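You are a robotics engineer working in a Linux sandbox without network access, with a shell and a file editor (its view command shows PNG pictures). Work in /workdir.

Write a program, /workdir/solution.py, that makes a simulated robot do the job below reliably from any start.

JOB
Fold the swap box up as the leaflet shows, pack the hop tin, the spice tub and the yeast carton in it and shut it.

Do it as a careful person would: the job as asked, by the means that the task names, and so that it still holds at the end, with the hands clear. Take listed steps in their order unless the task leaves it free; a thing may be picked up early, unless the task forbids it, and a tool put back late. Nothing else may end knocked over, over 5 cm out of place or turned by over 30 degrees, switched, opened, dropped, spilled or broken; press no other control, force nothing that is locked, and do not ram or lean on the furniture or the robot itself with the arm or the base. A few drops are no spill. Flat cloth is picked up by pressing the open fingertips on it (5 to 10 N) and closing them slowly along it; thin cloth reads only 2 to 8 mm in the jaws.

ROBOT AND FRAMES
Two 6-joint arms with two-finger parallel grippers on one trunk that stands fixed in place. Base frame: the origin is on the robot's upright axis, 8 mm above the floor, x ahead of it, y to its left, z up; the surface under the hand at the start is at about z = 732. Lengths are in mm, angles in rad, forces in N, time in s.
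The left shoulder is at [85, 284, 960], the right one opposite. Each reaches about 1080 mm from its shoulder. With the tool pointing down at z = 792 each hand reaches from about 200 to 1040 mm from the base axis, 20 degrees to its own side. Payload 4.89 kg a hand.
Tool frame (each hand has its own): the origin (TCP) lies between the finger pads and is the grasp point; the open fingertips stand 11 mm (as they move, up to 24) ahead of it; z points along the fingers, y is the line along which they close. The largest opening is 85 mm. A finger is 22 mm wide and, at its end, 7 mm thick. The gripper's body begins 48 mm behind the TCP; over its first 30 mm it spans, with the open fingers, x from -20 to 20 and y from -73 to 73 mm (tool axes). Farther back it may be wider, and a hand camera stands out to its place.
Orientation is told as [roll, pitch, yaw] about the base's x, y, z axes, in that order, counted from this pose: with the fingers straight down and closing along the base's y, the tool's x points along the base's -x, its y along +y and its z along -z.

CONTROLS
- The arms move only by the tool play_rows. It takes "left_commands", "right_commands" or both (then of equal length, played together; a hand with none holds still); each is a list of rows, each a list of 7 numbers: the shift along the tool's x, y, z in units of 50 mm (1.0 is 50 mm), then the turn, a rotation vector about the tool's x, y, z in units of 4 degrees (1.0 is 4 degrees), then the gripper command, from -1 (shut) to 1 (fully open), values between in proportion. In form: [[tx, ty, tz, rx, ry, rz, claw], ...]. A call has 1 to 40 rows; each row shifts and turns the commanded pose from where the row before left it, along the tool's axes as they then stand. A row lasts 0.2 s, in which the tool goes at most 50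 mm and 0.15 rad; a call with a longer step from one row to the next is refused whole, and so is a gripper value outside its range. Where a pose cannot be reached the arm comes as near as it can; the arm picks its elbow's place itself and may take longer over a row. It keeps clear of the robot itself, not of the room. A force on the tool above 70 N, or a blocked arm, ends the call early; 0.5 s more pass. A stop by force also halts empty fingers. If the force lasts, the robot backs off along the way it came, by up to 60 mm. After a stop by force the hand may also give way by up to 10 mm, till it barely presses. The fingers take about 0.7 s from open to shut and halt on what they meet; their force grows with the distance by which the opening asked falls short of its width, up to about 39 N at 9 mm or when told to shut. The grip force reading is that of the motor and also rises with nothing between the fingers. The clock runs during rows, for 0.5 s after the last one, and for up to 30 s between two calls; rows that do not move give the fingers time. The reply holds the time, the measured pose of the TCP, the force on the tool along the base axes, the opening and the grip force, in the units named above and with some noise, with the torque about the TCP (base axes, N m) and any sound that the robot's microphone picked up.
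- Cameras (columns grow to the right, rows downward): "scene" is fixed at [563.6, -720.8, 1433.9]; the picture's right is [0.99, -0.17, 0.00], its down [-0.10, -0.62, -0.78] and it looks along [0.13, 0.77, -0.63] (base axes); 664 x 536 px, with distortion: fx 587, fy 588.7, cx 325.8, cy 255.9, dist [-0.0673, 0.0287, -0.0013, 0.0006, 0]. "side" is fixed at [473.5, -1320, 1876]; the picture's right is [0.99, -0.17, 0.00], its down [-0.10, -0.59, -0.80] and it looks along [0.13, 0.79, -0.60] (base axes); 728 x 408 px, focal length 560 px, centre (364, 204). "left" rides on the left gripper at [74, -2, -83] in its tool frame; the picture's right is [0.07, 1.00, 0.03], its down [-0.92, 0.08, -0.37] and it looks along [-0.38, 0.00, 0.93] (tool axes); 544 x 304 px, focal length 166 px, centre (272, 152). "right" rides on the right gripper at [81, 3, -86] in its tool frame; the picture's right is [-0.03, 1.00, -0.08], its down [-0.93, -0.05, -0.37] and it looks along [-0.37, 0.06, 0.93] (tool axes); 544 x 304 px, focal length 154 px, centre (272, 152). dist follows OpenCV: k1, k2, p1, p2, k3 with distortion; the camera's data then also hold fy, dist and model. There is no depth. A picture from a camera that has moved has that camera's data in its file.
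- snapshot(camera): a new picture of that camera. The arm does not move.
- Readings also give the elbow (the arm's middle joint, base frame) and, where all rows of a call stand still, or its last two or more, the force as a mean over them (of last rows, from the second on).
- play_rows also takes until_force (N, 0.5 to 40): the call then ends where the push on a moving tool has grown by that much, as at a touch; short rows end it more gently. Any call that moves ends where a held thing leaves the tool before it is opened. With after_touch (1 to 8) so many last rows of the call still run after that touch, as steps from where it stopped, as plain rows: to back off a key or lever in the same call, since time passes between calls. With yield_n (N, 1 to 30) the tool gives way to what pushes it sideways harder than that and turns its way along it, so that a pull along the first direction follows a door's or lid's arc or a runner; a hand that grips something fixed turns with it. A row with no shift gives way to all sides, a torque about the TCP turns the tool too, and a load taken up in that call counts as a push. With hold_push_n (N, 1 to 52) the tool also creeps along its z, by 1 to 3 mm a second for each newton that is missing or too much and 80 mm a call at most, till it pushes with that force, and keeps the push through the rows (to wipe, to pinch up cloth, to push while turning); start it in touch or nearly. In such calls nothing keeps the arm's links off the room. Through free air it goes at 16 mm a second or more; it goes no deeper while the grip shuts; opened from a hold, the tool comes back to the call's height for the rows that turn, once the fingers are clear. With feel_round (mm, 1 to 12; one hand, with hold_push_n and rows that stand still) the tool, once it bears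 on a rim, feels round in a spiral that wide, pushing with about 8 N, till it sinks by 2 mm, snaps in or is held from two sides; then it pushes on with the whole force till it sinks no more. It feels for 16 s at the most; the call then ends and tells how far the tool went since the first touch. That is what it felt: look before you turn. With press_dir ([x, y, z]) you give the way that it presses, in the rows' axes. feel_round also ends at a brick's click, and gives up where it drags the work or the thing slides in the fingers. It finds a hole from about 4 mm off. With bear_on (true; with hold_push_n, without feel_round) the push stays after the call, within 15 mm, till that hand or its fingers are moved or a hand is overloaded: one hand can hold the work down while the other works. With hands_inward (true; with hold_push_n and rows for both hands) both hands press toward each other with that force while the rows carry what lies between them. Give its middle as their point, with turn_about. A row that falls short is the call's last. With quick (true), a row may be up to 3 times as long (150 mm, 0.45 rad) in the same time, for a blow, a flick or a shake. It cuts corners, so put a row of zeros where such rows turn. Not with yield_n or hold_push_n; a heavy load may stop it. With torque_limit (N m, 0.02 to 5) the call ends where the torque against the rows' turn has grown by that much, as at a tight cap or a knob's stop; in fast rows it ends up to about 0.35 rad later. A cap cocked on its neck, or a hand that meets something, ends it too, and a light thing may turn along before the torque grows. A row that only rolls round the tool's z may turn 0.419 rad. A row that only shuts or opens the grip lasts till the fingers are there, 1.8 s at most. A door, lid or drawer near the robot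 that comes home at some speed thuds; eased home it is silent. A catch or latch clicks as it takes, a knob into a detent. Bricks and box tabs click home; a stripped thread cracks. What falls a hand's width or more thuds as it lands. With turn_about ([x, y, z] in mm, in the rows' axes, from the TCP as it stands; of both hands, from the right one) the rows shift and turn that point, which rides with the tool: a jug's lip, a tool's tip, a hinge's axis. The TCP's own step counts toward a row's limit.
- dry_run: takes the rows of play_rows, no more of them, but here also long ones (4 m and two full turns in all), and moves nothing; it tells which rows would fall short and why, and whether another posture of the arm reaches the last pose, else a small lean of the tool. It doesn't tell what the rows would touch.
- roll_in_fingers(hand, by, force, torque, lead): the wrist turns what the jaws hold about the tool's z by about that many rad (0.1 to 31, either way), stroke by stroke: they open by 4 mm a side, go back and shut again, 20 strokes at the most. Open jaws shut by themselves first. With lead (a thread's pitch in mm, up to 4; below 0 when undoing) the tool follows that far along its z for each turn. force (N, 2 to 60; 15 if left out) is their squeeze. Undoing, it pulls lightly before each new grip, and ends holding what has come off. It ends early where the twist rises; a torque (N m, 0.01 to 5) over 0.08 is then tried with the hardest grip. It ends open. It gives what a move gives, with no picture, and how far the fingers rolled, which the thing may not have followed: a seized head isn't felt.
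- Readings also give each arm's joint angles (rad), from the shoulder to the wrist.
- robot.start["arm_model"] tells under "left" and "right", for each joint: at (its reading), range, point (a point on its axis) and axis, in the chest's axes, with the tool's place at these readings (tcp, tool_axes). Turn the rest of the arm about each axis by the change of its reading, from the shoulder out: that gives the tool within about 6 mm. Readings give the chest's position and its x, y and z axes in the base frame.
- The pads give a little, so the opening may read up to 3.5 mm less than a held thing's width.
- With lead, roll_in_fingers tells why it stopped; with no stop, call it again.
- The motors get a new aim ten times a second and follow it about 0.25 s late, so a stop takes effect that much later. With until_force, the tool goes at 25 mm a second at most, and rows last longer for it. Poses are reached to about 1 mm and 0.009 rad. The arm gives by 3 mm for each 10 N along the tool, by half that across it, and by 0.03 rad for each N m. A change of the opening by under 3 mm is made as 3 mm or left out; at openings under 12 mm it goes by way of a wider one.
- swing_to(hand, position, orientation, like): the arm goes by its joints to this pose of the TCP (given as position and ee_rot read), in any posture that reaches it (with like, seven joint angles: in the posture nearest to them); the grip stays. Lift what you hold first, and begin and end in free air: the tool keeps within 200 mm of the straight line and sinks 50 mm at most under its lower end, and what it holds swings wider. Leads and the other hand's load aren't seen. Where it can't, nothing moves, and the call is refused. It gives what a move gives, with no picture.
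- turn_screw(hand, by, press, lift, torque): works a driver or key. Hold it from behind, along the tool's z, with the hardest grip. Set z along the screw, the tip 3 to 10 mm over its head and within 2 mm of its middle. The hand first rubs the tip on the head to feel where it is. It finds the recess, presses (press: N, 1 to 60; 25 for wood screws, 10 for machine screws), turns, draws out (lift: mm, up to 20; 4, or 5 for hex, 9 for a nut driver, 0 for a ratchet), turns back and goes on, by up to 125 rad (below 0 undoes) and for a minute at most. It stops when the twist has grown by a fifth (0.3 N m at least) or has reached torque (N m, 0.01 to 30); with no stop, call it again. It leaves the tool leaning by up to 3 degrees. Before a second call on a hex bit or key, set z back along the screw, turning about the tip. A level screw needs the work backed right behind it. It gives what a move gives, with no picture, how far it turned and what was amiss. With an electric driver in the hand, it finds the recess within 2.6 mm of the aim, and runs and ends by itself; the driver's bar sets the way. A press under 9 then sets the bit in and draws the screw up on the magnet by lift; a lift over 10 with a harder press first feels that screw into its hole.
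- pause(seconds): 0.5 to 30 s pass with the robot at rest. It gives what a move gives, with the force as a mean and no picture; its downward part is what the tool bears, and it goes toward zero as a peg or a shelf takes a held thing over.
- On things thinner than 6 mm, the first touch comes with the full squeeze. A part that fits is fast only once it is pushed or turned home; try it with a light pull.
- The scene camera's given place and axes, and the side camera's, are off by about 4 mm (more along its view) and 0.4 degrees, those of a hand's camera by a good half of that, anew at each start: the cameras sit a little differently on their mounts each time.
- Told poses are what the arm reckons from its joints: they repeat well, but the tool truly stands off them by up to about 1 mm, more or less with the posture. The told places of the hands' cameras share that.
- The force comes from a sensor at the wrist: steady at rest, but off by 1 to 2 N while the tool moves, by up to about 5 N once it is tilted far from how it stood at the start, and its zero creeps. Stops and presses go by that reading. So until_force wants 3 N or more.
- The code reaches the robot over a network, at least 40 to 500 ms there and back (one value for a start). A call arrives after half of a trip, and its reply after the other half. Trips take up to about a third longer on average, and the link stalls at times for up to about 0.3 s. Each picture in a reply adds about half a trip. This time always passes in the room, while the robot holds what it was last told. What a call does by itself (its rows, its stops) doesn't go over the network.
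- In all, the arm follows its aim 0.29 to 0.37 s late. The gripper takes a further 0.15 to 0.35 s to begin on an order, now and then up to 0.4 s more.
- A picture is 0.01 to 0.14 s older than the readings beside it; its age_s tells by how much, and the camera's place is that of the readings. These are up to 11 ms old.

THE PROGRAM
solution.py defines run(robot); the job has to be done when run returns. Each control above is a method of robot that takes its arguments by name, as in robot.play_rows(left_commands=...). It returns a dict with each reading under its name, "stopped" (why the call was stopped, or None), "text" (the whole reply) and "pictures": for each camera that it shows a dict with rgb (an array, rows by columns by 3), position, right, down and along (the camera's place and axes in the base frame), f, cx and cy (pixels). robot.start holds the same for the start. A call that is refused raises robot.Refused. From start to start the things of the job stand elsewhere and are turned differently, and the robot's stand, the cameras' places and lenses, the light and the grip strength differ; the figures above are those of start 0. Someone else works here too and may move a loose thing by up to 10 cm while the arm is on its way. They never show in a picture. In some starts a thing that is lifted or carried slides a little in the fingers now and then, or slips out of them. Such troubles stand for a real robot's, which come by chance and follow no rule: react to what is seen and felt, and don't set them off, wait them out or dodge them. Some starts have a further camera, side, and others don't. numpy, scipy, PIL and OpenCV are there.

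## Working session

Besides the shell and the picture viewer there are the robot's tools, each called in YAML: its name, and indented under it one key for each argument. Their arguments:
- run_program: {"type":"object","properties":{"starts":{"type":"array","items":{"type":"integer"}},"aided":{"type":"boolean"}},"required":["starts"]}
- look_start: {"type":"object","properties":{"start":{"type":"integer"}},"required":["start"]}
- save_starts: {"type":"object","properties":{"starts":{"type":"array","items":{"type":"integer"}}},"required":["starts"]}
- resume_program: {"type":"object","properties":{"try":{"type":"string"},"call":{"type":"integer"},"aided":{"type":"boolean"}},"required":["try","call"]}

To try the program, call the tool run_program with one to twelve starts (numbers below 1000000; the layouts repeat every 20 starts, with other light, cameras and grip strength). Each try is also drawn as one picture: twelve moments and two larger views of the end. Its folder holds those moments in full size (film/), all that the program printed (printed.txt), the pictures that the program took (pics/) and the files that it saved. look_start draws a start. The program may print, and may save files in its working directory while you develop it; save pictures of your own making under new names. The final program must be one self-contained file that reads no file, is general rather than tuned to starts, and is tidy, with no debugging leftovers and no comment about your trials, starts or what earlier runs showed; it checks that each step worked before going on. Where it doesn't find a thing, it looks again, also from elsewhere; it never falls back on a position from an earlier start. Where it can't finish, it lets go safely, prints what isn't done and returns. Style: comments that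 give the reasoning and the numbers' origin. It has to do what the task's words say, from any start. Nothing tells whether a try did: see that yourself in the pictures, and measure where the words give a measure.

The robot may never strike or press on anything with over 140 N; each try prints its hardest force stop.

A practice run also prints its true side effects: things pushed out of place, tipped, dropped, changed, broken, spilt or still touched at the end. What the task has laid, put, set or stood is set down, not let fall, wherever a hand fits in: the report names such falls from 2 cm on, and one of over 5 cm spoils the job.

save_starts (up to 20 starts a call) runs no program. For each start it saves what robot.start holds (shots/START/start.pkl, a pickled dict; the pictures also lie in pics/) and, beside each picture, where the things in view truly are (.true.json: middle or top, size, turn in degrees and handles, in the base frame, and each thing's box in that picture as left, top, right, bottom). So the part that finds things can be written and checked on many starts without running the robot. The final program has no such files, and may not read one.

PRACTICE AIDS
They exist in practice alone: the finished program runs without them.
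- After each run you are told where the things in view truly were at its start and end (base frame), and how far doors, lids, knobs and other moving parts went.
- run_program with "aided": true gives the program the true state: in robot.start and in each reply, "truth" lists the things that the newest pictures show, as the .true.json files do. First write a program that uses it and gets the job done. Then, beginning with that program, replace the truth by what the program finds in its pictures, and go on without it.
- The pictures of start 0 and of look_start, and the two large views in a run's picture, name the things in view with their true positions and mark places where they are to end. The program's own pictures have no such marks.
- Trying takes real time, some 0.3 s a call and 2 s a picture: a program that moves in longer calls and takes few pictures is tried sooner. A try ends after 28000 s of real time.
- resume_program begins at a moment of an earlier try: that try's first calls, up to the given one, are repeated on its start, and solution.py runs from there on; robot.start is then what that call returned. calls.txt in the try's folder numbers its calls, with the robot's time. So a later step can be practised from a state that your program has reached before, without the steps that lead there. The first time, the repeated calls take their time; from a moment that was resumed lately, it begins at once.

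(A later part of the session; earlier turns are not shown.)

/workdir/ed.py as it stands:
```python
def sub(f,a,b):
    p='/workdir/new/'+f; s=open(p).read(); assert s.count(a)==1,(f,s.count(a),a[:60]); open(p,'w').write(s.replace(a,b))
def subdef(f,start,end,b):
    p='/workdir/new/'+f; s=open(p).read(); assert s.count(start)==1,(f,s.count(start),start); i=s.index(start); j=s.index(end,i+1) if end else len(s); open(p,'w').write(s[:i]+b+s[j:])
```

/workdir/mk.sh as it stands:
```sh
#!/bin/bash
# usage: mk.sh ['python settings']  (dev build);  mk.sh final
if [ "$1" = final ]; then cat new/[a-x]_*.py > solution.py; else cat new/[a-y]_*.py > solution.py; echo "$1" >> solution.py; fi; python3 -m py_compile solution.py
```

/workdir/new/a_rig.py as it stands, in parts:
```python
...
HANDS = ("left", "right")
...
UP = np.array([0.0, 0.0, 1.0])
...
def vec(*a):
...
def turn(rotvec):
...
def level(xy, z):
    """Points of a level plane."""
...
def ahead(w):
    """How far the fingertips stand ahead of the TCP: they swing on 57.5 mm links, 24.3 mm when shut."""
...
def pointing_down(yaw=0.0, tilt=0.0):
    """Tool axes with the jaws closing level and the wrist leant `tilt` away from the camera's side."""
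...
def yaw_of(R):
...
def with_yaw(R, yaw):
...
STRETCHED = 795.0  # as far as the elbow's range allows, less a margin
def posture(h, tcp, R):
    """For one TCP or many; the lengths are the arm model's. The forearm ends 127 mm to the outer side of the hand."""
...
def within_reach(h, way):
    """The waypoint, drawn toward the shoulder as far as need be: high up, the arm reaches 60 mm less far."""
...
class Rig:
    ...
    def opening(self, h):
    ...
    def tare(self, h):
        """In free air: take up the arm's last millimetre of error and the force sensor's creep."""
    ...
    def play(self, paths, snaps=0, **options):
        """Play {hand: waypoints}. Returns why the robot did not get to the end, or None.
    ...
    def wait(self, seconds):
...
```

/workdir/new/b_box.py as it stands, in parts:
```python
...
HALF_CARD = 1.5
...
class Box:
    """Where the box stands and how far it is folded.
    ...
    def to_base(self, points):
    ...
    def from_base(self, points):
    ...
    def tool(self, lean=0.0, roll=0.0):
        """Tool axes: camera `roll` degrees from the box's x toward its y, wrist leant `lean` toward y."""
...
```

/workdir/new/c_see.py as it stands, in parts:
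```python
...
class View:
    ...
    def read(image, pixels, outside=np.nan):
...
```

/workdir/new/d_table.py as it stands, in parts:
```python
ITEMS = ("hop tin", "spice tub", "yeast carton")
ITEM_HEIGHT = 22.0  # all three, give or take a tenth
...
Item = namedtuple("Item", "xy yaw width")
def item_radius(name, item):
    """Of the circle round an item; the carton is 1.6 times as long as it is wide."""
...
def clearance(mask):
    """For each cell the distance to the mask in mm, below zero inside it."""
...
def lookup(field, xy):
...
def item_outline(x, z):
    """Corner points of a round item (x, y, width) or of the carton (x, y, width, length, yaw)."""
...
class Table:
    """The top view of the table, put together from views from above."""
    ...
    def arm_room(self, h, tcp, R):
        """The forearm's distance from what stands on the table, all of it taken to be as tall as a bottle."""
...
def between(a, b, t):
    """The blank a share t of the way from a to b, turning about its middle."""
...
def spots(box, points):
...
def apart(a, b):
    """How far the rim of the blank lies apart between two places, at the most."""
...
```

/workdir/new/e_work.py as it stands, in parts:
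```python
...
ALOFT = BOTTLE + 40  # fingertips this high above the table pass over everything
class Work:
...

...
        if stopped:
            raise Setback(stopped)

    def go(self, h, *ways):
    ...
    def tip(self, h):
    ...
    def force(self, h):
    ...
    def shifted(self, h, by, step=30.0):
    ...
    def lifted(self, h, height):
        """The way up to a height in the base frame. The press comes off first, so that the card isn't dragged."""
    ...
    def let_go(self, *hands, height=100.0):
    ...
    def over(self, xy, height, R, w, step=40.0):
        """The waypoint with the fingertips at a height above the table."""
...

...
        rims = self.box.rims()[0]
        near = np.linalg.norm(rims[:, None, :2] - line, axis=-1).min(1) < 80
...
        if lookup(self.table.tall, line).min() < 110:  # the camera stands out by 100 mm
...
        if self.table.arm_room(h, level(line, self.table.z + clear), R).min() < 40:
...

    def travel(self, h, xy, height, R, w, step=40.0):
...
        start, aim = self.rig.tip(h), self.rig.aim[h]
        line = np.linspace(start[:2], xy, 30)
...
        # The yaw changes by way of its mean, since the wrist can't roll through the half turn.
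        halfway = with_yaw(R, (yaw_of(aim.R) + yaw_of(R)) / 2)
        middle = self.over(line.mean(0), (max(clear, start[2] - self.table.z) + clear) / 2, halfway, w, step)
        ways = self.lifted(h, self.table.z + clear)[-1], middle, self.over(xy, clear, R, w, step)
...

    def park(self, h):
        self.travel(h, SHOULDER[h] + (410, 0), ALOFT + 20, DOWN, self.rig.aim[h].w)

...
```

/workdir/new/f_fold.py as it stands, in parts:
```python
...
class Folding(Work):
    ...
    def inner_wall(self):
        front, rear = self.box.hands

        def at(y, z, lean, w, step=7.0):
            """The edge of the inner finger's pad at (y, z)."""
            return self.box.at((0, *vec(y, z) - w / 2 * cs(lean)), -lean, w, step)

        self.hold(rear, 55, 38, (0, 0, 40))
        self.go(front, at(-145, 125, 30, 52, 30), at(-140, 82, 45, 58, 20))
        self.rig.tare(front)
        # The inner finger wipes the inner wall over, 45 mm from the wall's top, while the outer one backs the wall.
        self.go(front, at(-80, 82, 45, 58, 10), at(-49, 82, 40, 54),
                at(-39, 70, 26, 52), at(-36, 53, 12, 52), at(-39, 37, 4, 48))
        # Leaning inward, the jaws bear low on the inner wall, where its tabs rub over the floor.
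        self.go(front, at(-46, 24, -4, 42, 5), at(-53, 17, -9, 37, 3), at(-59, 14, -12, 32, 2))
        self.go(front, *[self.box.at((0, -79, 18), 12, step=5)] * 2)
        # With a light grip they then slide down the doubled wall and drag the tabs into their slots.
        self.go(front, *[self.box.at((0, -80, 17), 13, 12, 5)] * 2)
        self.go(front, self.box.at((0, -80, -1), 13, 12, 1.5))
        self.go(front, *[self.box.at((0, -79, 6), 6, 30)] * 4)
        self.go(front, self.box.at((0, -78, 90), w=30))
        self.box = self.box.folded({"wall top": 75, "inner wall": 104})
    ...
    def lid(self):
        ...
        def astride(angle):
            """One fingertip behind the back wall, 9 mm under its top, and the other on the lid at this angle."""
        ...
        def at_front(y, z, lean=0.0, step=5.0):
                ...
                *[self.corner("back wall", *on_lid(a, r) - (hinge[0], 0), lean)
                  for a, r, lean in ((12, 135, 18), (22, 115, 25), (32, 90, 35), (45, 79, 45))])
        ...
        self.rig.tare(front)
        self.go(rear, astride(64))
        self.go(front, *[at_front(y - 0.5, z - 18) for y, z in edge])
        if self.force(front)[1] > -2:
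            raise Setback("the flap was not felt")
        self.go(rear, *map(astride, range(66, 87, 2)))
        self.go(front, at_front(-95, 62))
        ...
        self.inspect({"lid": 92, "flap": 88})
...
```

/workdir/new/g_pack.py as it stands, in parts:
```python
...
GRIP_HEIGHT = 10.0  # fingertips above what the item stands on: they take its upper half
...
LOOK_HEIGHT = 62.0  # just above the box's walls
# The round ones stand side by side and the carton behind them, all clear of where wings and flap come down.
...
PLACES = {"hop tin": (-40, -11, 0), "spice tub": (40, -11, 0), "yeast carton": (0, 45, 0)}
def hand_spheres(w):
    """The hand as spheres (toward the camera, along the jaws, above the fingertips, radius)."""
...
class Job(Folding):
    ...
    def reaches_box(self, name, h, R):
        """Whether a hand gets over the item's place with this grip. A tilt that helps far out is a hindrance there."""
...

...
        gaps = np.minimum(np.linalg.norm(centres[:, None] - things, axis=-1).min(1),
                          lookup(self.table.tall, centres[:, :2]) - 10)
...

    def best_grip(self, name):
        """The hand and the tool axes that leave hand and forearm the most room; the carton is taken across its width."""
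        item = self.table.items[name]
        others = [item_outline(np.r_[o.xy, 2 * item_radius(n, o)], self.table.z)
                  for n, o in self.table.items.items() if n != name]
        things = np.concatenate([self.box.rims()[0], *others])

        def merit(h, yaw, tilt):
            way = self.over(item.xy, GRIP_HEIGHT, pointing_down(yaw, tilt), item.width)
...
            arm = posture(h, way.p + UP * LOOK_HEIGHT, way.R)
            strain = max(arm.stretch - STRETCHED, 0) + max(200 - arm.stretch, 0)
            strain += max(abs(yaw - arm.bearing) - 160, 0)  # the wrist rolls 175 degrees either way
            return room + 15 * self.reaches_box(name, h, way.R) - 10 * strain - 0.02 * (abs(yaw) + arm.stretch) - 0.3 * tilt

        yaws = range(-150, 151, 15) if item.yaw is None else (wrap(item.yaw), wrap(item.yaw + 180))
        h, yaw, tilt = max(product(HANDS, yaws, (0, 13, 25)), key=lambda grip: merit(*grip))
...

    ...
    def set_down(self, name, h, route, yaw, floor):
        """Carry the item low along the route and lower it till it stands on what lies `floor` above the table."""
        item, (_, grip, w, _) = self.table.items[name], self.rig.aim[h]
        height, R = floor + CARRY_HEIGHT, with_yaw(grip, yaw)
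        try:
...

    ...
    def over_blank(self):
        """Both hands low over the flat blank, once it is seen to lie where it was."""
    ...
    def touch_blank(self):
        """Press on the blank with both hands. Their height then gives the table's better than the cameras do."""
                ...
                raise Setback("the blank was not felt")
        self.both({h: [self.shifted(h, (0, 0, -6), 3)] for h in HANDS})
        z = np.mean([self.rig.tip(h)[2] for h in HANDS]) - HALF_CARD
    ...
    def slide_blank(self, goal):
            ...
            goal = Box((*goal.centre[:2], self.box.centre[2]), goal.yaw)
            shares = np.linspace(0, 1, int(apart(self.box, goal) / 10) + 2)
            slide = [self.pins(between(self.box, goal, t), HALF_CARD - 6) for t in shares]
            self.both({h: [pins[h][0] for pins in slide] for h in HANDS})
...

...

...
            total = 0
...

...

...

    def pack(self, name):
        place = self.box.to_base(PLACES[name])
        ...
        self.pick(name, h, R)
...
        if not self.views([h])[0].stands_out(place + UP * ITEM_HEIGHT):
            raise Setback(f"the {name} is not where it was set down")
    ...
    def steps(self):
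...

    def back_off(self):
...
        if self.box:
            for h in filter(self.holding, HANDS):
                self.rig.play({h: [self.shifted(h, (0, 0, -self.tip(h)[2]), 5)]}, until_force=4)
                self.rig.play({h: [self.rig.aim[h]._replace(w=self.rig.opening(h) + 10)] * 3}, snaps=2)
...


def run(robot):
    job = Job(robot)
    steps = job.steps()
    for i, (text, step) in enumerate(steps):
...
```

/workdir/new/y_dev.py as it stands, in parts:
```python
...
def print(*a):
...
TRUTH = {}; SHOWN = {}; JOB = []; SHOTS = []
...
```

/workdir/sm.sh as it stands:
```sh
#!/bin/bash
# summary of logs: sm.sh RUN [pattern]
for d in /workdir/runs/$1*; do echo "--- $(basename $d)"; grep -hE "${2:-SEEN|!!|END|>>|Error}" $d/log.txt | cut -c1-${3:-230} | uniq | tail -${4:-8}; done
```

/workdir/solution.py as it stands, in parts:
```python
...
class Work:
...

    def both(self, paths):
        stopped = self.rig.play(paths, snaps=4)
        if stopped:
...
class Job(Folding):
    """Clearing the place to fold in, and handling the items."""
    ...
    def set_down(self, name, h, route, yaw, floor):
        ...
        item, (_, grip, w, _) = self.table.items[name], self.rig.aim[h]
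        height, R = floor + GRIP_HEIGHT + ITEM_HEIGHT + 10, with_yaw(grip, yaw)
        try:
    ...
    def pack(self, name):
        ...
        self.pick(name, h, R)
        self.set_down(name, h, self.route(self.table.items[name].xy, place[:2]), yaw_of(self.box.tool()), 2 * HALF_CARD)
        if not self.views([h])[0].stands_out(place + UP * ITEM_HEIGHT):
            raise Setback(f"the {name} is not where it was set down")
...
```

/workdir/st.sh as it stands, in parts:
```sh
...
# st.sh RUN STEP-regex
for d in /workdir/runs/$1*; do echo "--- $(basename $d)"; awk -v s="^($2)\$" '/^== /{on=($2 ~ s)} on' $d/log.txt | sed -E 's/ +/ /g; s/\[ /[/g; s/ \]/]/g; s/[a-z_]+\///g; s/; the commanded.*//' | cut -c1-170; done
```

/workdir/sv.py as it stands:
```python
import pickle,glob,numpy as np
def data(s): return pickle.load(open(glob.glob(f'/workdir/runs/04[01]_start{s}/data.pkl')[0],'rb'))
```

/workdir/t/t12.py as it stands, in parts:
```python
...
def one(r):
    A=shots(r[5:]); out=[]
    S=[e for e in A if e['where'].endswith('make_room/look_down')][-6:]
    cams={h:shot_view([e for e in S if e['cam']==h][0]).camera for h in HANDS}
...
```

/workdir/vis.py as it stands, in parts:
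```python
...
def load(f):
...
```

```bash
cd /workdir && cat > /tmp/e1.py <<'EOF'
exec(open('/workdir/ed.py').read())
sub('e_work.py','''    def both(self, paths):
        stopped = self.rig.play(paths, snaps=4)''','''    def both(self, paths, snaps=4):
        stopped = self.rig.play(paths, snaps)''')
subdef('e_work.py','    def travel(self','    def park(','''    def clearing(self, h, line, R):
        """How high above the table the fingertips have to go along a line, for the box and the tall things near it."""
        rims = self.box.rims()[0]
        near = np.linalg.norm(rims[:, None, :2] - line, axis=-1).min(1) < 80
        clear = rims[near, 2].max(initial=self.table.z) - self.table.z + 35
        if lookup(self.table.tall, line).min() < 110:  # the camera stands out by 100 mm
            return max(clear, ALOFT)
        if self.table.arm_room(h, level(line, self.table.z + clear), R).min() < 40:
            return max(clear, 110)  # the forearm's underside is 180 mm above the fingertips
        return clear

    def travel(self, h, xy, height, R, w, step=40.0):
        """Up, across and down in one move, no higher than need be. It ends where a held thing slips out."""
        start, aim = self.rig.tip(h), self.rig.aim[h]
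        line = np.linspace(start[:2], xy, 30)
        clear = max(height, self.clearing(h, line, R))
        # The yaw changes by way of its mean, since the wrist can't roll through the half turn.
        halfway = with_yaw(R, (yaw_of(aim.R) + yaw_of(R)) / 2)
        middle = self.over(line.mean(0), (max(clear, start[2] - self.table.z) + clear) / 2, halfway, w, step)
        ways = self.lifted(h, self.table.z + clear)[-1], middle, self.over(xy, clear, R, w, step)
        across = [within_reach(h, way) for way in self.rig.steps(h, ways)]
        self.both({h: across + [self.over(xy, height, R, w, 30)] * 2}, snaps=0)

''')
subdef('g_pack.py','    def best_grip(self','        yaws = range','''    def room(self, h, xy, height, R, w, things):
        """How far the hand keeps off these points and the tall things, and how far the forearm does."""
        spheres = hand_spheres(w)
        centres = vec(*xy, self.table.z + height) + spheres[:, :3] * (1, 1, -1) @ R.T
        gaps = np.minimum(np.linalg.norm(centres[:, None] - things, axis=-1).min(1),
                          lookup(self.table.tall, centres[:, :2]) - 10)
        return (gaps - spheres[:, 3]).min(), self.table.arm_room(h, self.over(xy, height, R, w).p, R)

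    def best_grip(self, name):
        """The hand and the tool axes that leave hand and forearm the most room; the carton is taken across its width."""
        item = self.table.items[name]
        others = [item_outline(np.r_[o.xy, 2 * item_radius(n, o)], self.table.z)
                  for n, o in self.table.items.items() if n != name]
        things = np.concatenate([self.box.rims()[0], *others])

        def merit(h, yaw, tilt):
            way = self.over(item.xy, GRIP_HEIGHT, pointing_down(yaw, tilt), item.width)
            room = np.minimum(self.room(h, item.xy, GRIP_HEIGHT, way.R, item.width + 22, things), (20, 10)).sum()
            arm = posture(h, way.p + UP * LOOK_HEIGHT, way.R)
            strain = max(arm.stretch - STRETCHED, 0) + max(200 - arm.stretch, 0)
            strain += max(abs(yaw - arm.bearing) - 160, 0)  # the wrist rolls 175 degrees either way
            return room + 15 * self.reaches_box(name, h, way.R) - 10 * strain - 0.02 * (abs(yaw) + arm.stretch) - 0.3 * tilt

''')
sub('g_pack.py','''LOOK_HEIGHT = 62.0''','''CARRY_HEIGHT = GRIP_HEIGHT + ITEM_HEIGHT + 10  # a held item just clears the others
LOOK_HEIGHT = 62.0''')
sub('g_pack.py','floor + GRIP_HEIGHT + ITEM_HEIGHT + 10, with_yaw','floor + CARRY_HEIGHT, with_yaw')
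subdef('g_pack.py','    def route(self','    def pack(','''    def route(self, name, h, R):
        """The way to the item's place on which it would fall least badly: over the table, and low over one wall."""
        item, (x, y, _), rims = self.table.items[name], PLACES[name], self.box.rims()[0]

        def risk(route):
            total = 0
            for a, b in zip([item.xy, *route], route):
                line = np.linspace(a, b, 30)
                across, along, _ = self.box.from_base(level(line, 0)).T
                unsafe = ((abs(across) < 100) & (along > -95) & (along < 290)) | (lookup(self.table.edge, line) < 15)
                height = self.clearing(h, line, R)
                total += np.linalg.norm(b - a) * (unsafe.mean() + height / 3000) + 5
            return total + height  # the last way down is over the box, too

        def free(xy):
            return min(self.room(h, xy, CARRY_HEIGHT, R, item.width, rims)) > 10

        beside = min(self.box.from_base(level(item.xy, 0))[1], 350)
        corners = [[]] + [[(side * 170, along)] for side in (1, -1) for along in (beside, -145)]
        gates = [[], [(140, y)], [(-140, y)], [(x, -150)]]
        routes = [spots(self.box, corner + gate + [(x, y)]) for corner, gate in product(corners, gates)]
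        return min((route for route in routes if all(map(free, route[:-1]))), key=risk)

''')
sub('g_pack.py','''        self.set_down(name, h, self.route(self.table.items[name].xy, place[:2]), yaw_of(self.box.tool()), 2 * HALF_CARD)
''','''        yaw = yaw_of(self.box.tool())
        self.set_down(name, h, self.route(name, h, with_yaw(R, yaw)), yaw, 2 * HALF_CARD)
''')
subdef('g_pack.py','    def back_off(self','\n\ndef run(','''    def back_off(self):
        """Lower what a hand still holds till it stands, open the jaws on it, and lift both hands over the lid's swing."""
        if self.box:
            for h in filter(self.holding, HANDS):
                self.rig.play({h: [self.shifted(h, (0, 0, -self.tip(h)[2]), 5)]}, until_force=4)
                self.rig.play({h: [self.rig.aim[h]._replace(w=self.rig.opening(h) + 10)] * 3}, snaps=2)
            lifts = {h: self.rig.steps(h, self.lifted(h, self.box.centre[2] + ALOFT)) for h in HANDS}
            self.rig.play({h: [within_reach(h, way) for way in lifts[h]] for h in HANDS}, snaps=2)
''')
sub('f_fold.py','''        self.rig.tare(front)
        self.go(rear, astride(64))
        self.go(front, *[at_front(y - 0.5, z - 18) for y, z in edge])
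        if self.force(front)[1] > -2:
''','''        self.go(rear, astride(64))
        self.rig.tare(front)
        self.go(front, *[at_front(y - 0.5, z - 18) for y, z in edge])
        if self.force(front)[1] > -2:
''') if 0 else None
EOF
python3 /tmp/e1.py && for s in 100 101 105; do grep -E " shut/lid " runs/050_start$s/log.txt | sed -E 's/\[ +/[/g; s/ +/ /g' | sed -n 3,7p | cut -c1-150; done; python3 - <<'EOF'
import pickle
s=pickle.load(open('/workdir/shots/0/start.pkl','rb')); print([k for k in s])
EOF
grep -n "def fit_folded" -A22 new/c_see.py
```

```text
#274 680s shut/lid K [1.5 38.1 110.2] [0.5 1.5 1.9] bw=90 l=38 nbe=90
#275 681s shut/lid K [0.4 35.1 103.5] [-0.3 1.1 2.9] l=42
#276 687s shut/lid K [0.7 55.3 66.3] [-0.7 2.2 2.2] w70.4/0 fbe=90 l=57
#277 691s shut/lid F [0.7 -122.8 90.8] [0.6 2.4 -2.3] BOX [0. -2. 0.9 -0.1]
#278 692s shut/lid K [0.6 54.2 64.1] [0. 1. 1.8] w70.4/0 l=61 BOX [-0.2 -3. 0.9 -0.1]
#260 671s shut/lid K [0.7 37.9 110.4] [2.1 1.4 2.7] bw=90 l=38 nbe=90 BOX [-0.9 -2. 0.1 0.5]
#261 673s shut/lid K [0.9 34.6 103.5] [1.2 1.1 3.3] l=42 BOX [-0.9 -2. 0.1 0.5]
#262 679s shut/lid K [0.5 55.3 66. ] [0.9 2.4 2.1] w70.3/0 fbe=90 l=58 BOX [-0.9 -2. 0.1 0.5]
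#263 683s shut/lid F [0.4 -122.8 90.9] [2.3 -3. -0.3] BOX [-1.2 -3. 0.1 0.5]
#264 684s shut/lid K [-0. 54.3 64.4] [0.9 1.3 2.4] w70.3/0 l=61 BOX [-0.6 -4.2 0.1 0.5]
#275 621s shut/lid K [0.4 38.5 109.4] [1. 2.6 1.9] bw=90 fbe=90 l=39
#276 621s shut/lid K [1.3 35.7 102.5] [2.6 2.7 1. ] l=43 nbe=90
#277 627s shut/lid K [0.9 56.6 66. ] [1.9 2.7 1.6] w70.7/0 l=58
#278 631s shut/lid F [-0.4 -124. 91.6] [1.2 0.8 2.8]
#279 632s shut/lid K [0.5 55. 63.5] [1.3 1.1 2. ] w71.2/1 l=62 BOX [0.6 -2.2 0.1 -0.4]
['stopped', 'text', 'time_s', 'left_position', 'left_ee_rot', 'left_force', 'left_moment', 'left_opening', 'left_grip_force', 'left_joint angles', 'left_elbow', 'right_position', 'right_ee_rot', 'right_force', 'right_moment', 'right_opening', 'right_grip_force', 'right_joint angles', 'right_elbow', 'chest position', 'chest axes', 'pictures', 'arm_model']
189:def fit_folded(views, box, names):
190-    """Like fit_box, but the named panels are first looked for at all angles, from the expected one outward."""
191-    for name in names:
192-        angles = sorted(range(-48 if name.endswith(" ear") else 0, 112, 4), key=lambda a: abs(a - box.angles[name]))
193-        box = likeliest(views, [box.folded({name: a}) for a in angles])
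194-    return fit_box(views, box, (12, 6, 3, 2), {name: 3 for name in box.angles})
195-
196-
197-def find_pushed(views, box):
198-    """Roughly where a box is that has been pushed by up to 150 mm and turned by up to 30 degrees."""
199-    for axis in 2 * [(0, 10, 0), (10, 0, 0), (0, 0, 2)]:
200-        moves = np.outer(sorted(range(-15, 16), key=abs), axis)
201-        box = likeliest(views, [Box(box.to_base((x, y, 0)), box.yaw + yaw, box.angles) for x, y, yaw in moves])
202-    return box
```

```bash
cd /workdir && cat > /tmp/e2.py <<'EOF'
exec(open('/workdir/ed.py').read())
sub('f_fold.py','''        self.rig.tare(front)
        self.go(rear, astride(64))
        self.go(front, *[at_front(y - 0.5, z - 18) for y, z in edge])
        if self.force(front)[1] > -2:
''','''        self.go(rear, astride(64))
        self.rig.wait(1)  # the flap's spring is only 2 to 4 N, so the force is read as a mean at rest
        self.rig.tare(front)
        self.go(front, *[at_front(y - 0.5, z - 18) for y, z in edge])
        self.rig.wait(1)
        if self.force(front)[1] > -1:
''')
EOF
python3 /tmp/e2.py; grep -E "slide_blank|touch_blank|>>|!!" runs/056_start217/log.txt | grep -v over_blank | sed -E 's/\[ +/[/g; s/ +/ /g; s/make_room\///' | cut -c1-200 | head -50; cat t/t21.py
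```

```text
#14 24s touch_blank/both2 F [40.4 -58.9 18.2] [0.4 -0.1 -0.2] K [40.2 249.7 18. ] [0.1 0.2 0.3] BOX [0.8 0.2 2.7 0.5]
#15 26s touch_blank F [39.6 -59.4 3.3] [-0.5 0.1 1. ] BOX [0.8 0.2 2.7 0.5]
#16 28s touch_blank K [40.2 249.6 3.7] [-0.7 -0.1 0.6] BOX [0.8 0.2 2.7 0.5]
#17 29s touch_blank/both2 F [39.7 -59.5 3. ] [2.3 -2.2 16.3] K [40.2 249.6 3.3] [2.9 1. 14.9] BOX [0.8 0.2 2.7 0.5]
#19 38s slide_blank/touch_blank/both2 F [40. -59.7 17.8] [0.7 -0.4 0. ] K [40.6 249.5 17.8] [-0.1 -0.2 -0.4]
#20 40s slide_blank/touch_blank F [40. -59.9 1.5] [-0.7 0.5 0.6]
#21 42s slide_blank/touch_blank K [40.5 249.5 2. ] [-0.3 0.4 1.5]
#22 43s slide_blank/touch_blank/both2 F [40. -59.9 1.2] [1.9 -1.6 16.4] K [40.5 249.5 1.6] [3.1 1.2 15.7]
 >> stopped in row 3 (left hand): the force on the tool passed its limit at 70 N (the readings are from after the stop); the commanded pose is now the mea
#23 44s slide_blank/both2 F [31.8 -61.9 1.6] [0.1 -0.1 2.5] K [37.7 248.2 2.1] [0.6 -1.1 2.5] BOX [-4.5 -0.4 1.1 -0.5]
!! SETBACK stopped in row 3 (left hand): the force on the tool passed its limit at 70 N (the readings are from after the stop); the commanded pose is now the measured one
#31 54s touch_blank/both2 F [39.6 -59.8 17.7] [-0.4 0.2 0. ] K [40.1 250.6 17.5] [-0.3 0.2 0.4]
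#32 56s touch_blank F [39.7 -59.9 1.5] [-0.4 1.1 1.1]
#33 58s touch_blank K [39.9 250.5 1.8] [0.3 -0.4 1.2]
#34 59s touch_blank/both2 F [39.7 -59.8 1.2] [2.8 -1.6 16. ] K [40. 250.5 1.6] [3.6 0.7 15. ]
#36 67s slide_blank/touch_blank/both2 F [39.9 -60. 18. ] [-1.1 -0.2 0.1] K [40. 249.4 18.1] [0.4 -0. -0.2]
#37 69s slide_blank/touch_blank F [39.7 -60. 1.7] [0.1 0.9 0.8]
#38 71s slide_blank/touch_blank K [40. 249.4 2.2] [-0.2 0.1 1.2]
#39 72s slide_blank/touch_blank/both2 F [39.7 -60. 1.4] [3.3 -1.4 16.3] K [40. 249.4 1.9] [2.8 0.6 15.2]
#40 74s slide_blank/both2 F [27.4 -64.1 1.4] [6.9 2.2 13. ] K [36.8 246.6 1.5] [4.5 4.7 17.4] BOX [-6.5 -1.7 1.1 -1. ]
 >> stopped in row 3 (left hand): the force on the tool passed its limit at 70 N (the readings are from after the stop); the commanded pose is now the mea
#41 75s slide_blank/both2 F [15.2 -68.3 1.4] [0.8 -0.2 3.4] K [32.6 241.8 2.1] [-0.4 -0.2 0.7] BOX [-13.6 -4.9 1.1 -1. ]
!! SETBACK stopped in row 3 (left hand): the force on the tool passed its limit at 70 N (the readings are from after the stop); the commanded pose is now the measured one
#55 90s touch_blank/both2 F [41.5 -60. 17. ] [0.2 -0.1 0.5] K [39.8 251. 18. ] [-0.2 -0.1 0.1]
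#56 92s touch_blank F [39.7 -59.8 1.6] [-0.1 0.5 -0.4]
#57 94s touch_blank K [39.7 251.1 2. ] [-0.4 -0.3 0.5]
#58 95s touch_blank/both2 F [39.7 -59.8 1.2] [2.5 -1.3 15.4] K [39.7 251.1 1.7] [3.3 1.2 14.4]
#60 104s slide_blank/touch_blank/both2 F [40.1 -60.3 18.3] [0.2 0.3 -0.6] K [40.5 249.5 17.7] [0.4 -0.2 0. ]
#61 106s slide_blank/touch_blank F [40.5 -60. 1.4] [0.6 0.2 0.7]
#62 108s slide_blank/touch_blank K [40.3 249.5 2.2] [-0.5 0. 0.9]
#63 109s slide_blank/touch_blank/both2 F [40.5 -60.1 1.1] [3.5 -2.2 16.2] K [40.3 249.5 1.9] [3. 1.3 14.7]
#64 110s slide_blank/both2 F [27.6 -64.1 1.3] [7.3 2.4 16.4] K [37.2 246.7 1.6] [4. 6.6 18.1] BOX [-7.1 -1.6 1.1 -1.3]
#65 112s slide_blank/both2 F [6.9 -72.4 1.4] [8.7 0.1 16.7] K [31.7 238. 1.7] [2.7 7.5 17.3] BOX [-20.8 -7.6 1.1 -2.3]
#66 113s slide_blank/both2 F [-13.6 -79.2 1.2] [7.9 0.6 17. ] K [25.8 229.5 1.7] [4.4 7.3 17.1] BOX [-34.3 -12.6 1.1 -4.3]
 >> stopped in row 3 (left hand): the force on the tool passed its limit at 70 N (the readings are from after the stop); the commanded pose is now the mea
#67 114s slide_blank/both2 F [-30.6 -85.4 1.3] [0.6 -0.4 3.4] K [21.9 222.2 2.2] [0.1 -0.5 1.6] BOX [-44.5 -16.4 1.1 -6.3]
!! SETBACK stopped in row 3 (left hand): the force on the tool passed its limit at 70 N (the readings are from after the stop); the commanded pose is now the measured one
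#81 130s touch_blank/both2 F [40.6 -59.4 17.5] [-0.1 0.6 0.4] K [40.2 250.2 17.7] [-0.7 -0.2 -0.3]
#82 132s touch_blank F [39.6 -59.6 1.7] [0.3 0.1 0.5]
#83 134s touch_blank K [40. 250.1 2. ] [0.1 0.5 1. ]
#84 135s touch_blank/both2 F [39.6 -59.6 1.4] [3.6 -1.4 15.7] K [40.1 250.1 1.7] [3.3 1.8 14.4]
#86 144s slide_blank/touch_blank/both2 F [39.6 -59.8 17.8] [0.6 -0.4 -0.1] K [40.3 250.3 17.9] [0.3 0.6 0.4]
#87 146s slide_blank/touch_blank F [39.7 -59.5 1.6] [0. 0.3 1.1]
#88 148s slide_blank/touch_blank K [40.1 249.9 2. ] [0.4 -0.6 1.5]
#89 149s slide_blank/touch_blank/both2 F [39.8 -59.5 1.3] [3.4 -1.1 16. ] K [40.2 249.9 1.7] [3.6 0.8 14.7]
#90 150s slide_blank/both2 F [29.3 -64.4 1.2] [6.9 1.9 16. ] K [38.1 246.6 1.6] [3.2 7.3 15.4] BOX [-5.8 -2.5 1. -0.8]
#91 152s slide_blank/both2 F [11.6 -72.7 1.1] [7. 1.1 16.6] K [35.7 237.7 1.7] [1.9 8.2 16.9] BOX [-16.5 -8.3 1. -2.8]
#92 153s slide_blank/both2 F [-0.5 -77.9 1.4] [6.3 0.9 14.7] K [34.2 231.2 1.7] [2.3 7.6 16.4] BOX [-24.1 -12.5 1. -3.8]
#99 161s slide_blank/touch_blank/both2 F [40. -60.3 17.8] [-0.6 0.5 0.3] K [40.3 249.7 17.9] [0.3 -0. -0.3]
#100 163s slide_blank/touch_blank F [39.9 -59.9 1.5] [-0.4 -0.3 0.4]
exec(open('t/lib.py').read())
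for d in sorted(glob.glob('runs/04[6-9]_*')+glob.glob('runs/050_*')):
    try: S=[x for x in map(eval,open(d+'/states.txt')) if x[0]==12][0][2]
    except Exception: continue
    j=Job.__new__(Job); j.box=Box(*S['box']); j.table=t=Table.__new__(Table); z,top,tall=pickle.load(open(d+'/table.pkl','rb'))
    t.z,t.edge,t.tall=z,clearance(~top),clearance(tall); t.items={n:Item(vec(*i[0]),*i[1:]) for n,i in S['items'].items()}
    out=[]
    for n in ITEMS:
        h,R=j.best_grip(n); tilt=np.degrees(np.arccos(min(1,-R[2,2]))); ok=j.reaches_box(n,h,R)
        if tilt>1 or not ok:
            out+=[n,t.items[n].xy.round(),h,round(yaw_of(R)),round(tilt),bool(ok)]
        if not ok:
            j.hover=j.best_grip; j.pick=lambda *a:0
            def sd(name,h,route,*a): t.items[name]=t.items[name]._replace(xy=route[0])
            j.set_down=sd; j.set_aside(n,j.box.rims()[0][:,:2]); h,R=j.best_grip(n); out+=['->',t.items[n].xy,j.box.from_base(level(t.items[n].xy,z))[:2],h,round(yaw_of(R)),bool(j.reaches_box(n,h,R))]
    if out: print(d[5:],*out)
```

```bash
cd /workdir && cat > t/x1.py <<'EOF'
def make_room(self):
    self.over_blank()
    self.touch_blank(); self.let_go(*HANDS, height=20)
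    home = self.box
    for rep in range(2):
      for press, step, tilt in ((6,10,0),(6,4,0),(3.5,10,0),(6,10,8),(3.5,4,0)):
        for d in (-1, 1):
            def pins(box, z, step=30.0):
                P = Job.pins(self, box, z, step)
                if tilt:
                    T = turn(np.cross(UP, box.axes[:, 0]) * np.radians(tilt) * d)
                    P = {h: [w._replace(R=T @ w.R, p=w.p + w.R[:, 2] * ahead(0) - (T @ w.R)[:, 2] * ahead(0) + UP * 1.5) for w in ws] for h, ws in P.items()}
                return P
            self.both(pins(self.box, 18))
            for h in HANDS: self.rig.tare(h)
            self.both(pins(self.box, HALF_CARD - press, 4))
            goal = Box(home.to_base((-50, -15, 0)) if d < 0 else home.centre, home.yaw)
            shares = np.linspace(0, 1, int(apart(self.box, goal) / step) + 2)
            slide = [pins(between(self.box, goal, t), HALF_CARD - press) for t in shares]
            st = self.rig.play({h: [p[h][0] for p in slide] for h in HANDS})
            f = [self.force(h) for h in HANDS]
            self.let_go(*HANDS, height=25)
            self.rig.robot.snapshot(camera='scene'); b = TRUTH['swap box']
            new = Box((*b['centre'][:2], home.centre[2]), b['yaw'])
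            print('VAR', press, step, tilt, d, (st or 'ok')[:40], *f, 'asked %.0f went %.0f' % (np.linalg.norm(goal.centre - self.box.centre), np.linalg.norm(new.centre - self.box.centre)))
            self.box = new
Job.make_room = make_room
LAST = 2
EOF
./mk.sh "$(cat t/x1.py)"; cat > t/t22.py <<'EOF'
exec(open('t/lib.py').read())
import collections,time
C=collections.Counter(); t0=time.time()
for d in sorted(glob.glob('runs/04[6-9]_*')+glob.glob('runs/050_*')):
    try: S=[x for x in map(eval,open(d+'/states.txt')) if x[0]==12][0][2]
    except Exception: continue
    j=Job.__new__(Job); j.box=Box(*S['box']); j.table=t=Table.__new__(Table); z,top,tall=pickle.load(open(d+'/table.pkl','rb'))
    t.z,t.edge,t.tall=z,clearance(~top),clearance(tall); t.items={n:Item(vec(*i[0]),*i[1:]) for n,i in S['items'].items()}
    out=[]
    for n in ITEMS:
        h,R=j.best_grip(n); R=with_yaw(R,yaw_of(j.box.tool())); r=j.route(n,h,R); pts=[t.items[n].xy,*r]
        s=''
        for a,b in zip(pts,r):
            s+='(%.0f,%.0f)^%.0f '%(*j.box.from_base(level(a,0))[:2],j.clearing(h,np.linspace(a,b,30),R))
        out.append(s); C[round(j.clearing(h,np.linspace(a,b,30),R))]+=1
    print(d[14:],'| '.join(out))
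print(C,time.time()-t0)
EOF
python3 t/t22.py
```

```text
66 (-69,513)^35 (-170,350)^175 (-140,-11)^91 | (-23,-334)^91 (140,-11)^91 | (-153,-309)^91 (-140,45)^90 
87 (-225,322)^275 (-40,-150)^91 | (107,-380)^91 (140,-11)^91 | (-3,457)^35 (170,350)^160 (140,45)^90 
63 (112,-294)^91 (-40,-150)^91 | (-2,436)^110 (170,350)^186 (140,-11)^91 | (-27,-356)^275 (170,-356)^91 (140,45)^90 
70 (13,-421)^91 (-140,-11)^91 | (-236,163)^275 (-140,-11)^91 | (-32,464)^35 (-170,350)^186 (-140,45)^90 
71 (169,382)^89 (170,-145)^91 (-40,-150)^91 | (18,420)^35 (170,350)^189 (140,-11)^91 | (-35,-290)^35 (170,-145)^91 (140,45)^103 
72 (-160,409)^35 (170,350)^186 (140,-11)^91 | (163,-452)^35 (170,-145)^91 (140,-11)^91 | (127,-353)^91 (140,45)^90 
73 (146,-201)^91 (-40,-150)^91 | (-24,410)^35 (170,350)^187 (140,-11)^91 | (161,-414)^91 (140,45)^90 
74 (-181,317)^139 (-140,-11)^91 | (63,-266)^91 | (-23,-453)^35 (-170,-145)^91 (-140,45)^90 
75 (76,-291)^35 (-170,-145)^91 (-140,-11)^91 | (95,489)^216 (140,-11)^91 | (-66,-337)^91 (-140,45)^90 
76 (159,-253)^91 (-40,-150)^91 | (-53,-302)^35 (170,-145)^91 (140,-11)^91 | (172,342)^35 (170,-145)^91 (140,45)^90 
78 (-143,343)^275 (-170,343)^275 (-40,-150)^91 | (47,470)^216 (140,-11)^91 | (79,-315)^91 (140,45)^90 
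100 (-121,-270)^275 (-40,-150)^91 | (-12,-265)^91 | (-16,410)^110 (-170,350)^275 (-140,45)^275 
101 (-51,-380)^91 | (-160,-224)^91 (40,-150)^91 | (-96,445)^35 (170,350)^187 (140,45)^90 
102 (136,553)^191 (170,-145)^91 (-40,-150)^91 | (-168,-240)^89 (170,-145)^91 (140,-11)^91 | (180,368)^35 (170,-145)^91 (140,45)^90 
104 (56,422)^35 (170,350)^187 (140,-11)^91 | (141,-283)^91 (140,-11)^91 | (-107,-455)^275 (170,-455)^91 (140,45)^90 
105 (-138,378)^216 (-140,-11)^91 | (-59,-291)^35 (170,-145)^91 (140,-11)^91 | (-64,498)^35 (170,350)^186 (140,45)^90 
106 (-68,540)^217 (-140,-11)^91 | (-17,-309)^35 (170,-145)^91 (140,-11)^91 | (-148,-284)^110 (170,-145)^91 (140,45)^90 
107 (-226,317)^275 (-40,-150)^91 | (112,-381)^91 (140,-11)^91 | (-7,457)^216 (140,45)^90 
108 (-21,-399)^91 (-40,-150)^91 | (70,515)^275 (170,350)^187 (140,-11)^91 | (-3,-315)^35 (170,-145)^91 (140,45)^90 
109 (13,465)^35 (170,350)^189 (140,-11)^91 | (-122,-280)^91 (40,-150)^91 | (6,-385)^91 (140,45)^107 
117 (85,429)^216 (170,-145)^91 (-40,-150)^91 | (118,-278)^91 (140,-11)^91 | (234,-200)^90 (140,45)^90 
119 (61,-323)^91 | (-120,-284)^91 (40,-150)^91 | (163,372)^187 (140,45)^90 
Counter({91: 44, 90: 19, 103: 1, 275: 1, 107: 1}) 18.783470392227173
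```

run_program:
  starts: [217]
  aided: true

```text
start 217: the program ran to its end; ended at 169 s after 118 calls; force stops 0; side effects: none; picture: runs/058_start217/film.png
truly, at the start (base frame, mm): swap box middle [470.0, 146.0, 743.0], turned -164.0 degrees; hop tin middle [484.0, -231.0, 753.0], turned -18.0 degrees; swap box inside top [471.0, 145.0, 744.0], turned -164.0 degrees; spice tub middle [440.0, 473.0, 753.0], turned 88.0 degrees; yeast carton middle [324.0, 394.0, 751.0], turned -31.0 degrees; swap box lid middle [527.0, -57.0, 743.0], turned to 0.0 degrees (shut 90.0, open 0.0); swap box inner wall middle [425.0, 308.0, 743.0], turned to -0.0 degrees (shut 90.0, open 0.0); swap box left lid wing middle [627.0, -33.0, 743.0], turned to 0.0 degrees (shut 90.0, open 0.0); swap box back wall middle [500.0, 42.0, 743.0], turned to -0.0 degrees (shut 90.0, open 0.0); swap box wall top middle [433.0, 279.0, 743.0], turned to -0.0 degrees (shut 90.0, open 0.0); swap box lid flap middle [554.0, -152.0, 743.0], turned to 0.0 degrees (shut 90.0, open 0.0); swap box left back ear middle [608.0, 73.0, 743.0], turned to 0.0 degrees (shut 90.0, open 0.0); swap box left front ear middle [550.0, 280.0, 743.0], turned to -0.0 degrees (shut 90.0, open 0.0); swap box right lid wing middle [430.0, -88.0, 743.0], turned to 0.0 degrees (shut 90.0, open 0.0); swap box front wall middle [441.0, 250.0, 743.0], turned to -0.0 degrees (shut 90.0, open 0.0); swap box right back ear middle [391.0, 12.0, 743.0], turned to 0.0 degrees (shut 90.0, open 0.0)
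truly, at the end (base frame, mm): swap box middle [479.0, 150.0, 743.0], turned -165.0 degrees; hop tin middle [484.0, -231.0, 753.0], turned -18.0 degrees; swap box inside top [479.0, 148.0, 744.0], turned -165.0 degrees; spice tub middle [440.0, 473.0, 753.0], turned 88.0 degrees; yeast carton middle [324.0, 394.0, 751.0], turned -31.0 degrees; swap box lid middle [535.0, -54.0, 743.0], turned to 0.0 degrees (shut 90.0, open 0.0); swap box right lid wing middle [437.0, -84.0, 743.0], turned to 0.1 degrees (shut 90.0, open 0.0); swap box front wall middle [450.0, 254.0, 743.0], turned to 0.0 degrees (shut 90.0, open 0.0); swap box lid flap middle [561.0, -149.0, 743.0], turned to 0.1 degrees (shut 90.0, open 0.0); swap box right front ear middle [342.0, 224.0, 743.0], turned to 0.0 degrees (shut 90.0, open 0.0); swap box right side middle [370.0, 120.0, 743.0], turned to 0.0 degrees (shut 90.0, open 0.0); swap box wall top middle [442.0, 283.0, 743.0], turned to 0.0 degrees (shut 90.0, open 0.0); swap box inner wall middle [435.0, 311.0, 743.0], turned to 0.0 degrees (shut 90.0, open 0.0); swap box back wall middle [508.0, 45.0, 743.0], turned to -0.0 degrees (shut 90.0, open 0.0); swap box left lid wing middle [635.0, -30.0, 743.0], turned to 0.1 degrees (shut 90.0, open 0.0); swap box right back ear middle [399.0, 16.0, 743.0], turned to 0.0 degrees (shut 90.0, open 0.0)
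truly, parts that move: swap box lid turns from 90 (shut) to 0 (open) degrees: 0 at the start, 0 to 0 on the way, 0 at the end; swap box inner wall turns from 90 (shut) to 0 (open) degrees: -0 at the start, -0 to -0 on the way, 0 at the end; swap box left lid wing turns from 90 (shut) to 0 (open) degrees: 0 at the start, 0 to 0.1 on the way, 0.1 at the end; swap box back wall turns from 90 (shut) to 0 (open) degrees: -0 at the start, -0 to -0 on the way, -0 at the end; swap box wall top turns from 90 (shut) to 0 (open) degrees: -0 at the start, -0 to -0 on the way, 0 at the end; swap box lid flap turns from 90 (shut) to 0 (open) degrees: 0 at the start, 0 to 0.1 on the way, 0.1 at the end; swap box left back ear turns from 90 (shut) to 0 (open) degrees: 0 at the start, 0 to 0 on the way, 0 at the end; swap box left front ear turns from 90 (shut) to 0 (open) degrees: -0 at the start, -0 to -0 on the way, 0 at the end
```

```bash
cd /workdir && ./sm.sh 058 'VAR|!!|END' 200 30
```

```text
--- 058_start217
VAR 6 10 0 -1 ok [ 8.9  1.3 19.7] [ 7.   2.1 15. ] asked 52 went 38
VAR 6 10 0 1 ok [-5.3 -1.8 16.3] [-5.4 -1.5 11.3] asked 38 went 29
VAR 6 4 0 -1 ok [ 7.5  1.1 16.5] [ 6.   3.6 13.6] asked 43 went 37
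VAR 6 4 0 1 ok [-5.5 -2.3 14.9] [-5.4 -1.5 12.7] asked 46 went 36
VAR 3.5 10 0 -1 ok [ 3.9  1.7 10.9] [5.1 3.3 9.6] asked 42 went 29
VAR 3.5 10 0 1 ok [-4.3 -1.1  9.7] [-4.1 -1.   7.5] asked 39 went 31
VAR 6 10 8 -1 ok [ 6.1  0.7 12.6] [ 6.9  3.1 17.5] asked 44 went 34
VAR 6 10 8 1 ok [-7.9 -3.6 16.1] [-4.8 -0.4 12.6] asked 43 went 34
VAR 3.5 4 0 -1 ok [ 5.9  0.8 11.7] [4.7 1.3 8.9] asked 43 went 36
VAR 3.5 4 0 1 ok [-3.4  0.2  8. ] [-4.8  0.1  8.3] asked 46 went 37
VAR 6 10 0 -1 ok [ 8.2  2.7 18.2] [ 5.1  3.4 12.8] asked 43 went 34
VAR 6 10 0 1 ok [-6.5 -0.6 14.9] [-5.9 -1.4 14.5] asked 43 went 32
VAR 6 4 0 -1 ok [ 6.8  1.2 17. ] [ 6.7  2.9 14.5] asked 41 went 35
VAR 6 4 0 1 ok [-7.2 -1.9 15.6] [-4.9 -1.  12.6] asked 46 went 36
VAR 3.5 10 0 -1 ok [ 5.3 -0.1 11.1] [4.6 2.6 9.9] asked 42 went 26
VAR 3.5 10 0 1 ok [-4.5 -1.   9.3] [-4.5 -0.9 10.9] asked 36 went 28
VAR 6 10 8 -1 ok [ 6.6  2.  15.1] [ 7.5  2.8 16.9] asked 44 went 36
VAR 6 10 8 1 ok [-5.4 -1.1 13.6] [-6.  -1.3 13.5] asked 44 went 34
VAR 3.5 4 0 -1 ok [ 4.6  0.5 10. ] [4.2 2.1 9.1] asked 43 went 36
VAR 3.5 4 0 1 ok [-3.7 -1.7  8. ] [-3.4 -1.6  7.4] asked 46 went 37
END t=169 real=343 bw=-0 fbe=0 ffe=0 fs=-0 fwg=0 f=0 fw=0 iw=0 l=0 nbe=0 nfe=0 ns=0 nwg=0 wt=0 hop [ 94. 369.  10.] t0 spi [ -46. -322.   10.] t0 yea [  87. -276.    8.] t0
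```

```bash
cd /workdir && cat > /tmp/e3.py <<'EOF'
exec(open('/workdir/ed.py').read())
sub('g_pack.py','''for along in (beside, -145)]
        gates = [[], [(140, y)], [(-140, y)], [(x, -150)]]
''','''for along in (beside, -170)]
        gates = [[]] + [[gate] for out in (135, 170) for gate in ((out, y), (-out, y), (x, -out))]
''')
sub('g_pack.py','[1], 350)','[1], 370)')
sub('g_pack.py','self.shifted(h, (0, 0, -6), 3)','self.shifted(h, (0, 0, -4), 3)')
sub('g_pack.py','int(apart(self.box, goal) / 10) + 2','int(apart(self.box, goal) / 5) + 2')
sub('g_pack.py','HALF_CARD - 6)','HALF_CARD - 4)')
EOF
python3 /tmp/e3.py; cat > t/x2.py <<'EOF'
_lid_force = Job.force
def force(self, h):
    f = _lid_force(self, h)
    if sys._getframe(1).f_code.co_name == 'lid':
        print('FLAP force', f)
        if not SHOWN.get('forced'):
            SHOWN['forced'] = 1; return f * 0
    return f
Job.force = force
EOF
./mk.sh "$(cat t/x2.py)"; python3 t/t22.py | tail -12
```

```text
100 (-121,-270)^275 (-40,-170)^91 | (-12,-265)^91 | (-16,410)^110 (-170,370)^275 (-135,45)^275 
101 (-51,-380)^35 (-40,-170)^91 | (-160,-224)^35 (40,-170)^91 | (-96,445)^35 (170,370)^35 (170,45)^90 
102 (136,553)^191 (170,-170)^35 (-40,-170)^91 | (-168,-240)^35 (170,-170)^35 (170,-11)^91 | (180,368)^35 (170,45)^90 
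104 (56,422)^35 (170,370)^35 (170,-11)^91 | (141,-283)^91 (135,-11)^91 | (-107,-455)^275 (170,-455)^35 (170,45)^90 
105 (-138,378)^216 (-135,-11)^91 | (-59,-291)^91 (170,-11)^91 | (-64,498)^35 (170,370)^35 (170,45)^90 
106 (-68,540)^217 (-135,-11)^91 | (-17,-309)^35 (170,-170)^91 (135,-11)^91 | (-148,-284)^91 (-135,45)^90 
107 (-226,317)^275 (-40,-170)^91 | (112,-381)^35 (170,-170)^35 (170,-11)^91 | (-7,457)^216 (170,45)^90 
108 (-21,-399)^35 (-40,-170)^91 | (70,515)^275 (170,370)^35 (170,-11)^91 | (-3,-315)^35 (170,-170)^35 (170,45)^90 
109 (13,465)^35 (170,370)^189 (135,-11)^91 | (-122,-280)^35 (40,-170)^91 | (6,-385)^91 (170,45)^107 
117 (85,429)^216 (170,-170)^35 (-40,-170)^91 | (118,-278)^91 (135,-11)^91 | (234,-200)^35 (170,45)^90 
119 (61,-323)^35 (-40,-170)^91 | (-120,-284)^35 (40,-170)^91 | (163,372)^35 (170,370)^35 (170,45)^90 
Counter({91: 44, 90: 19, 103: 1, 275: 1, 107: 1}) 25.727057456970215
```

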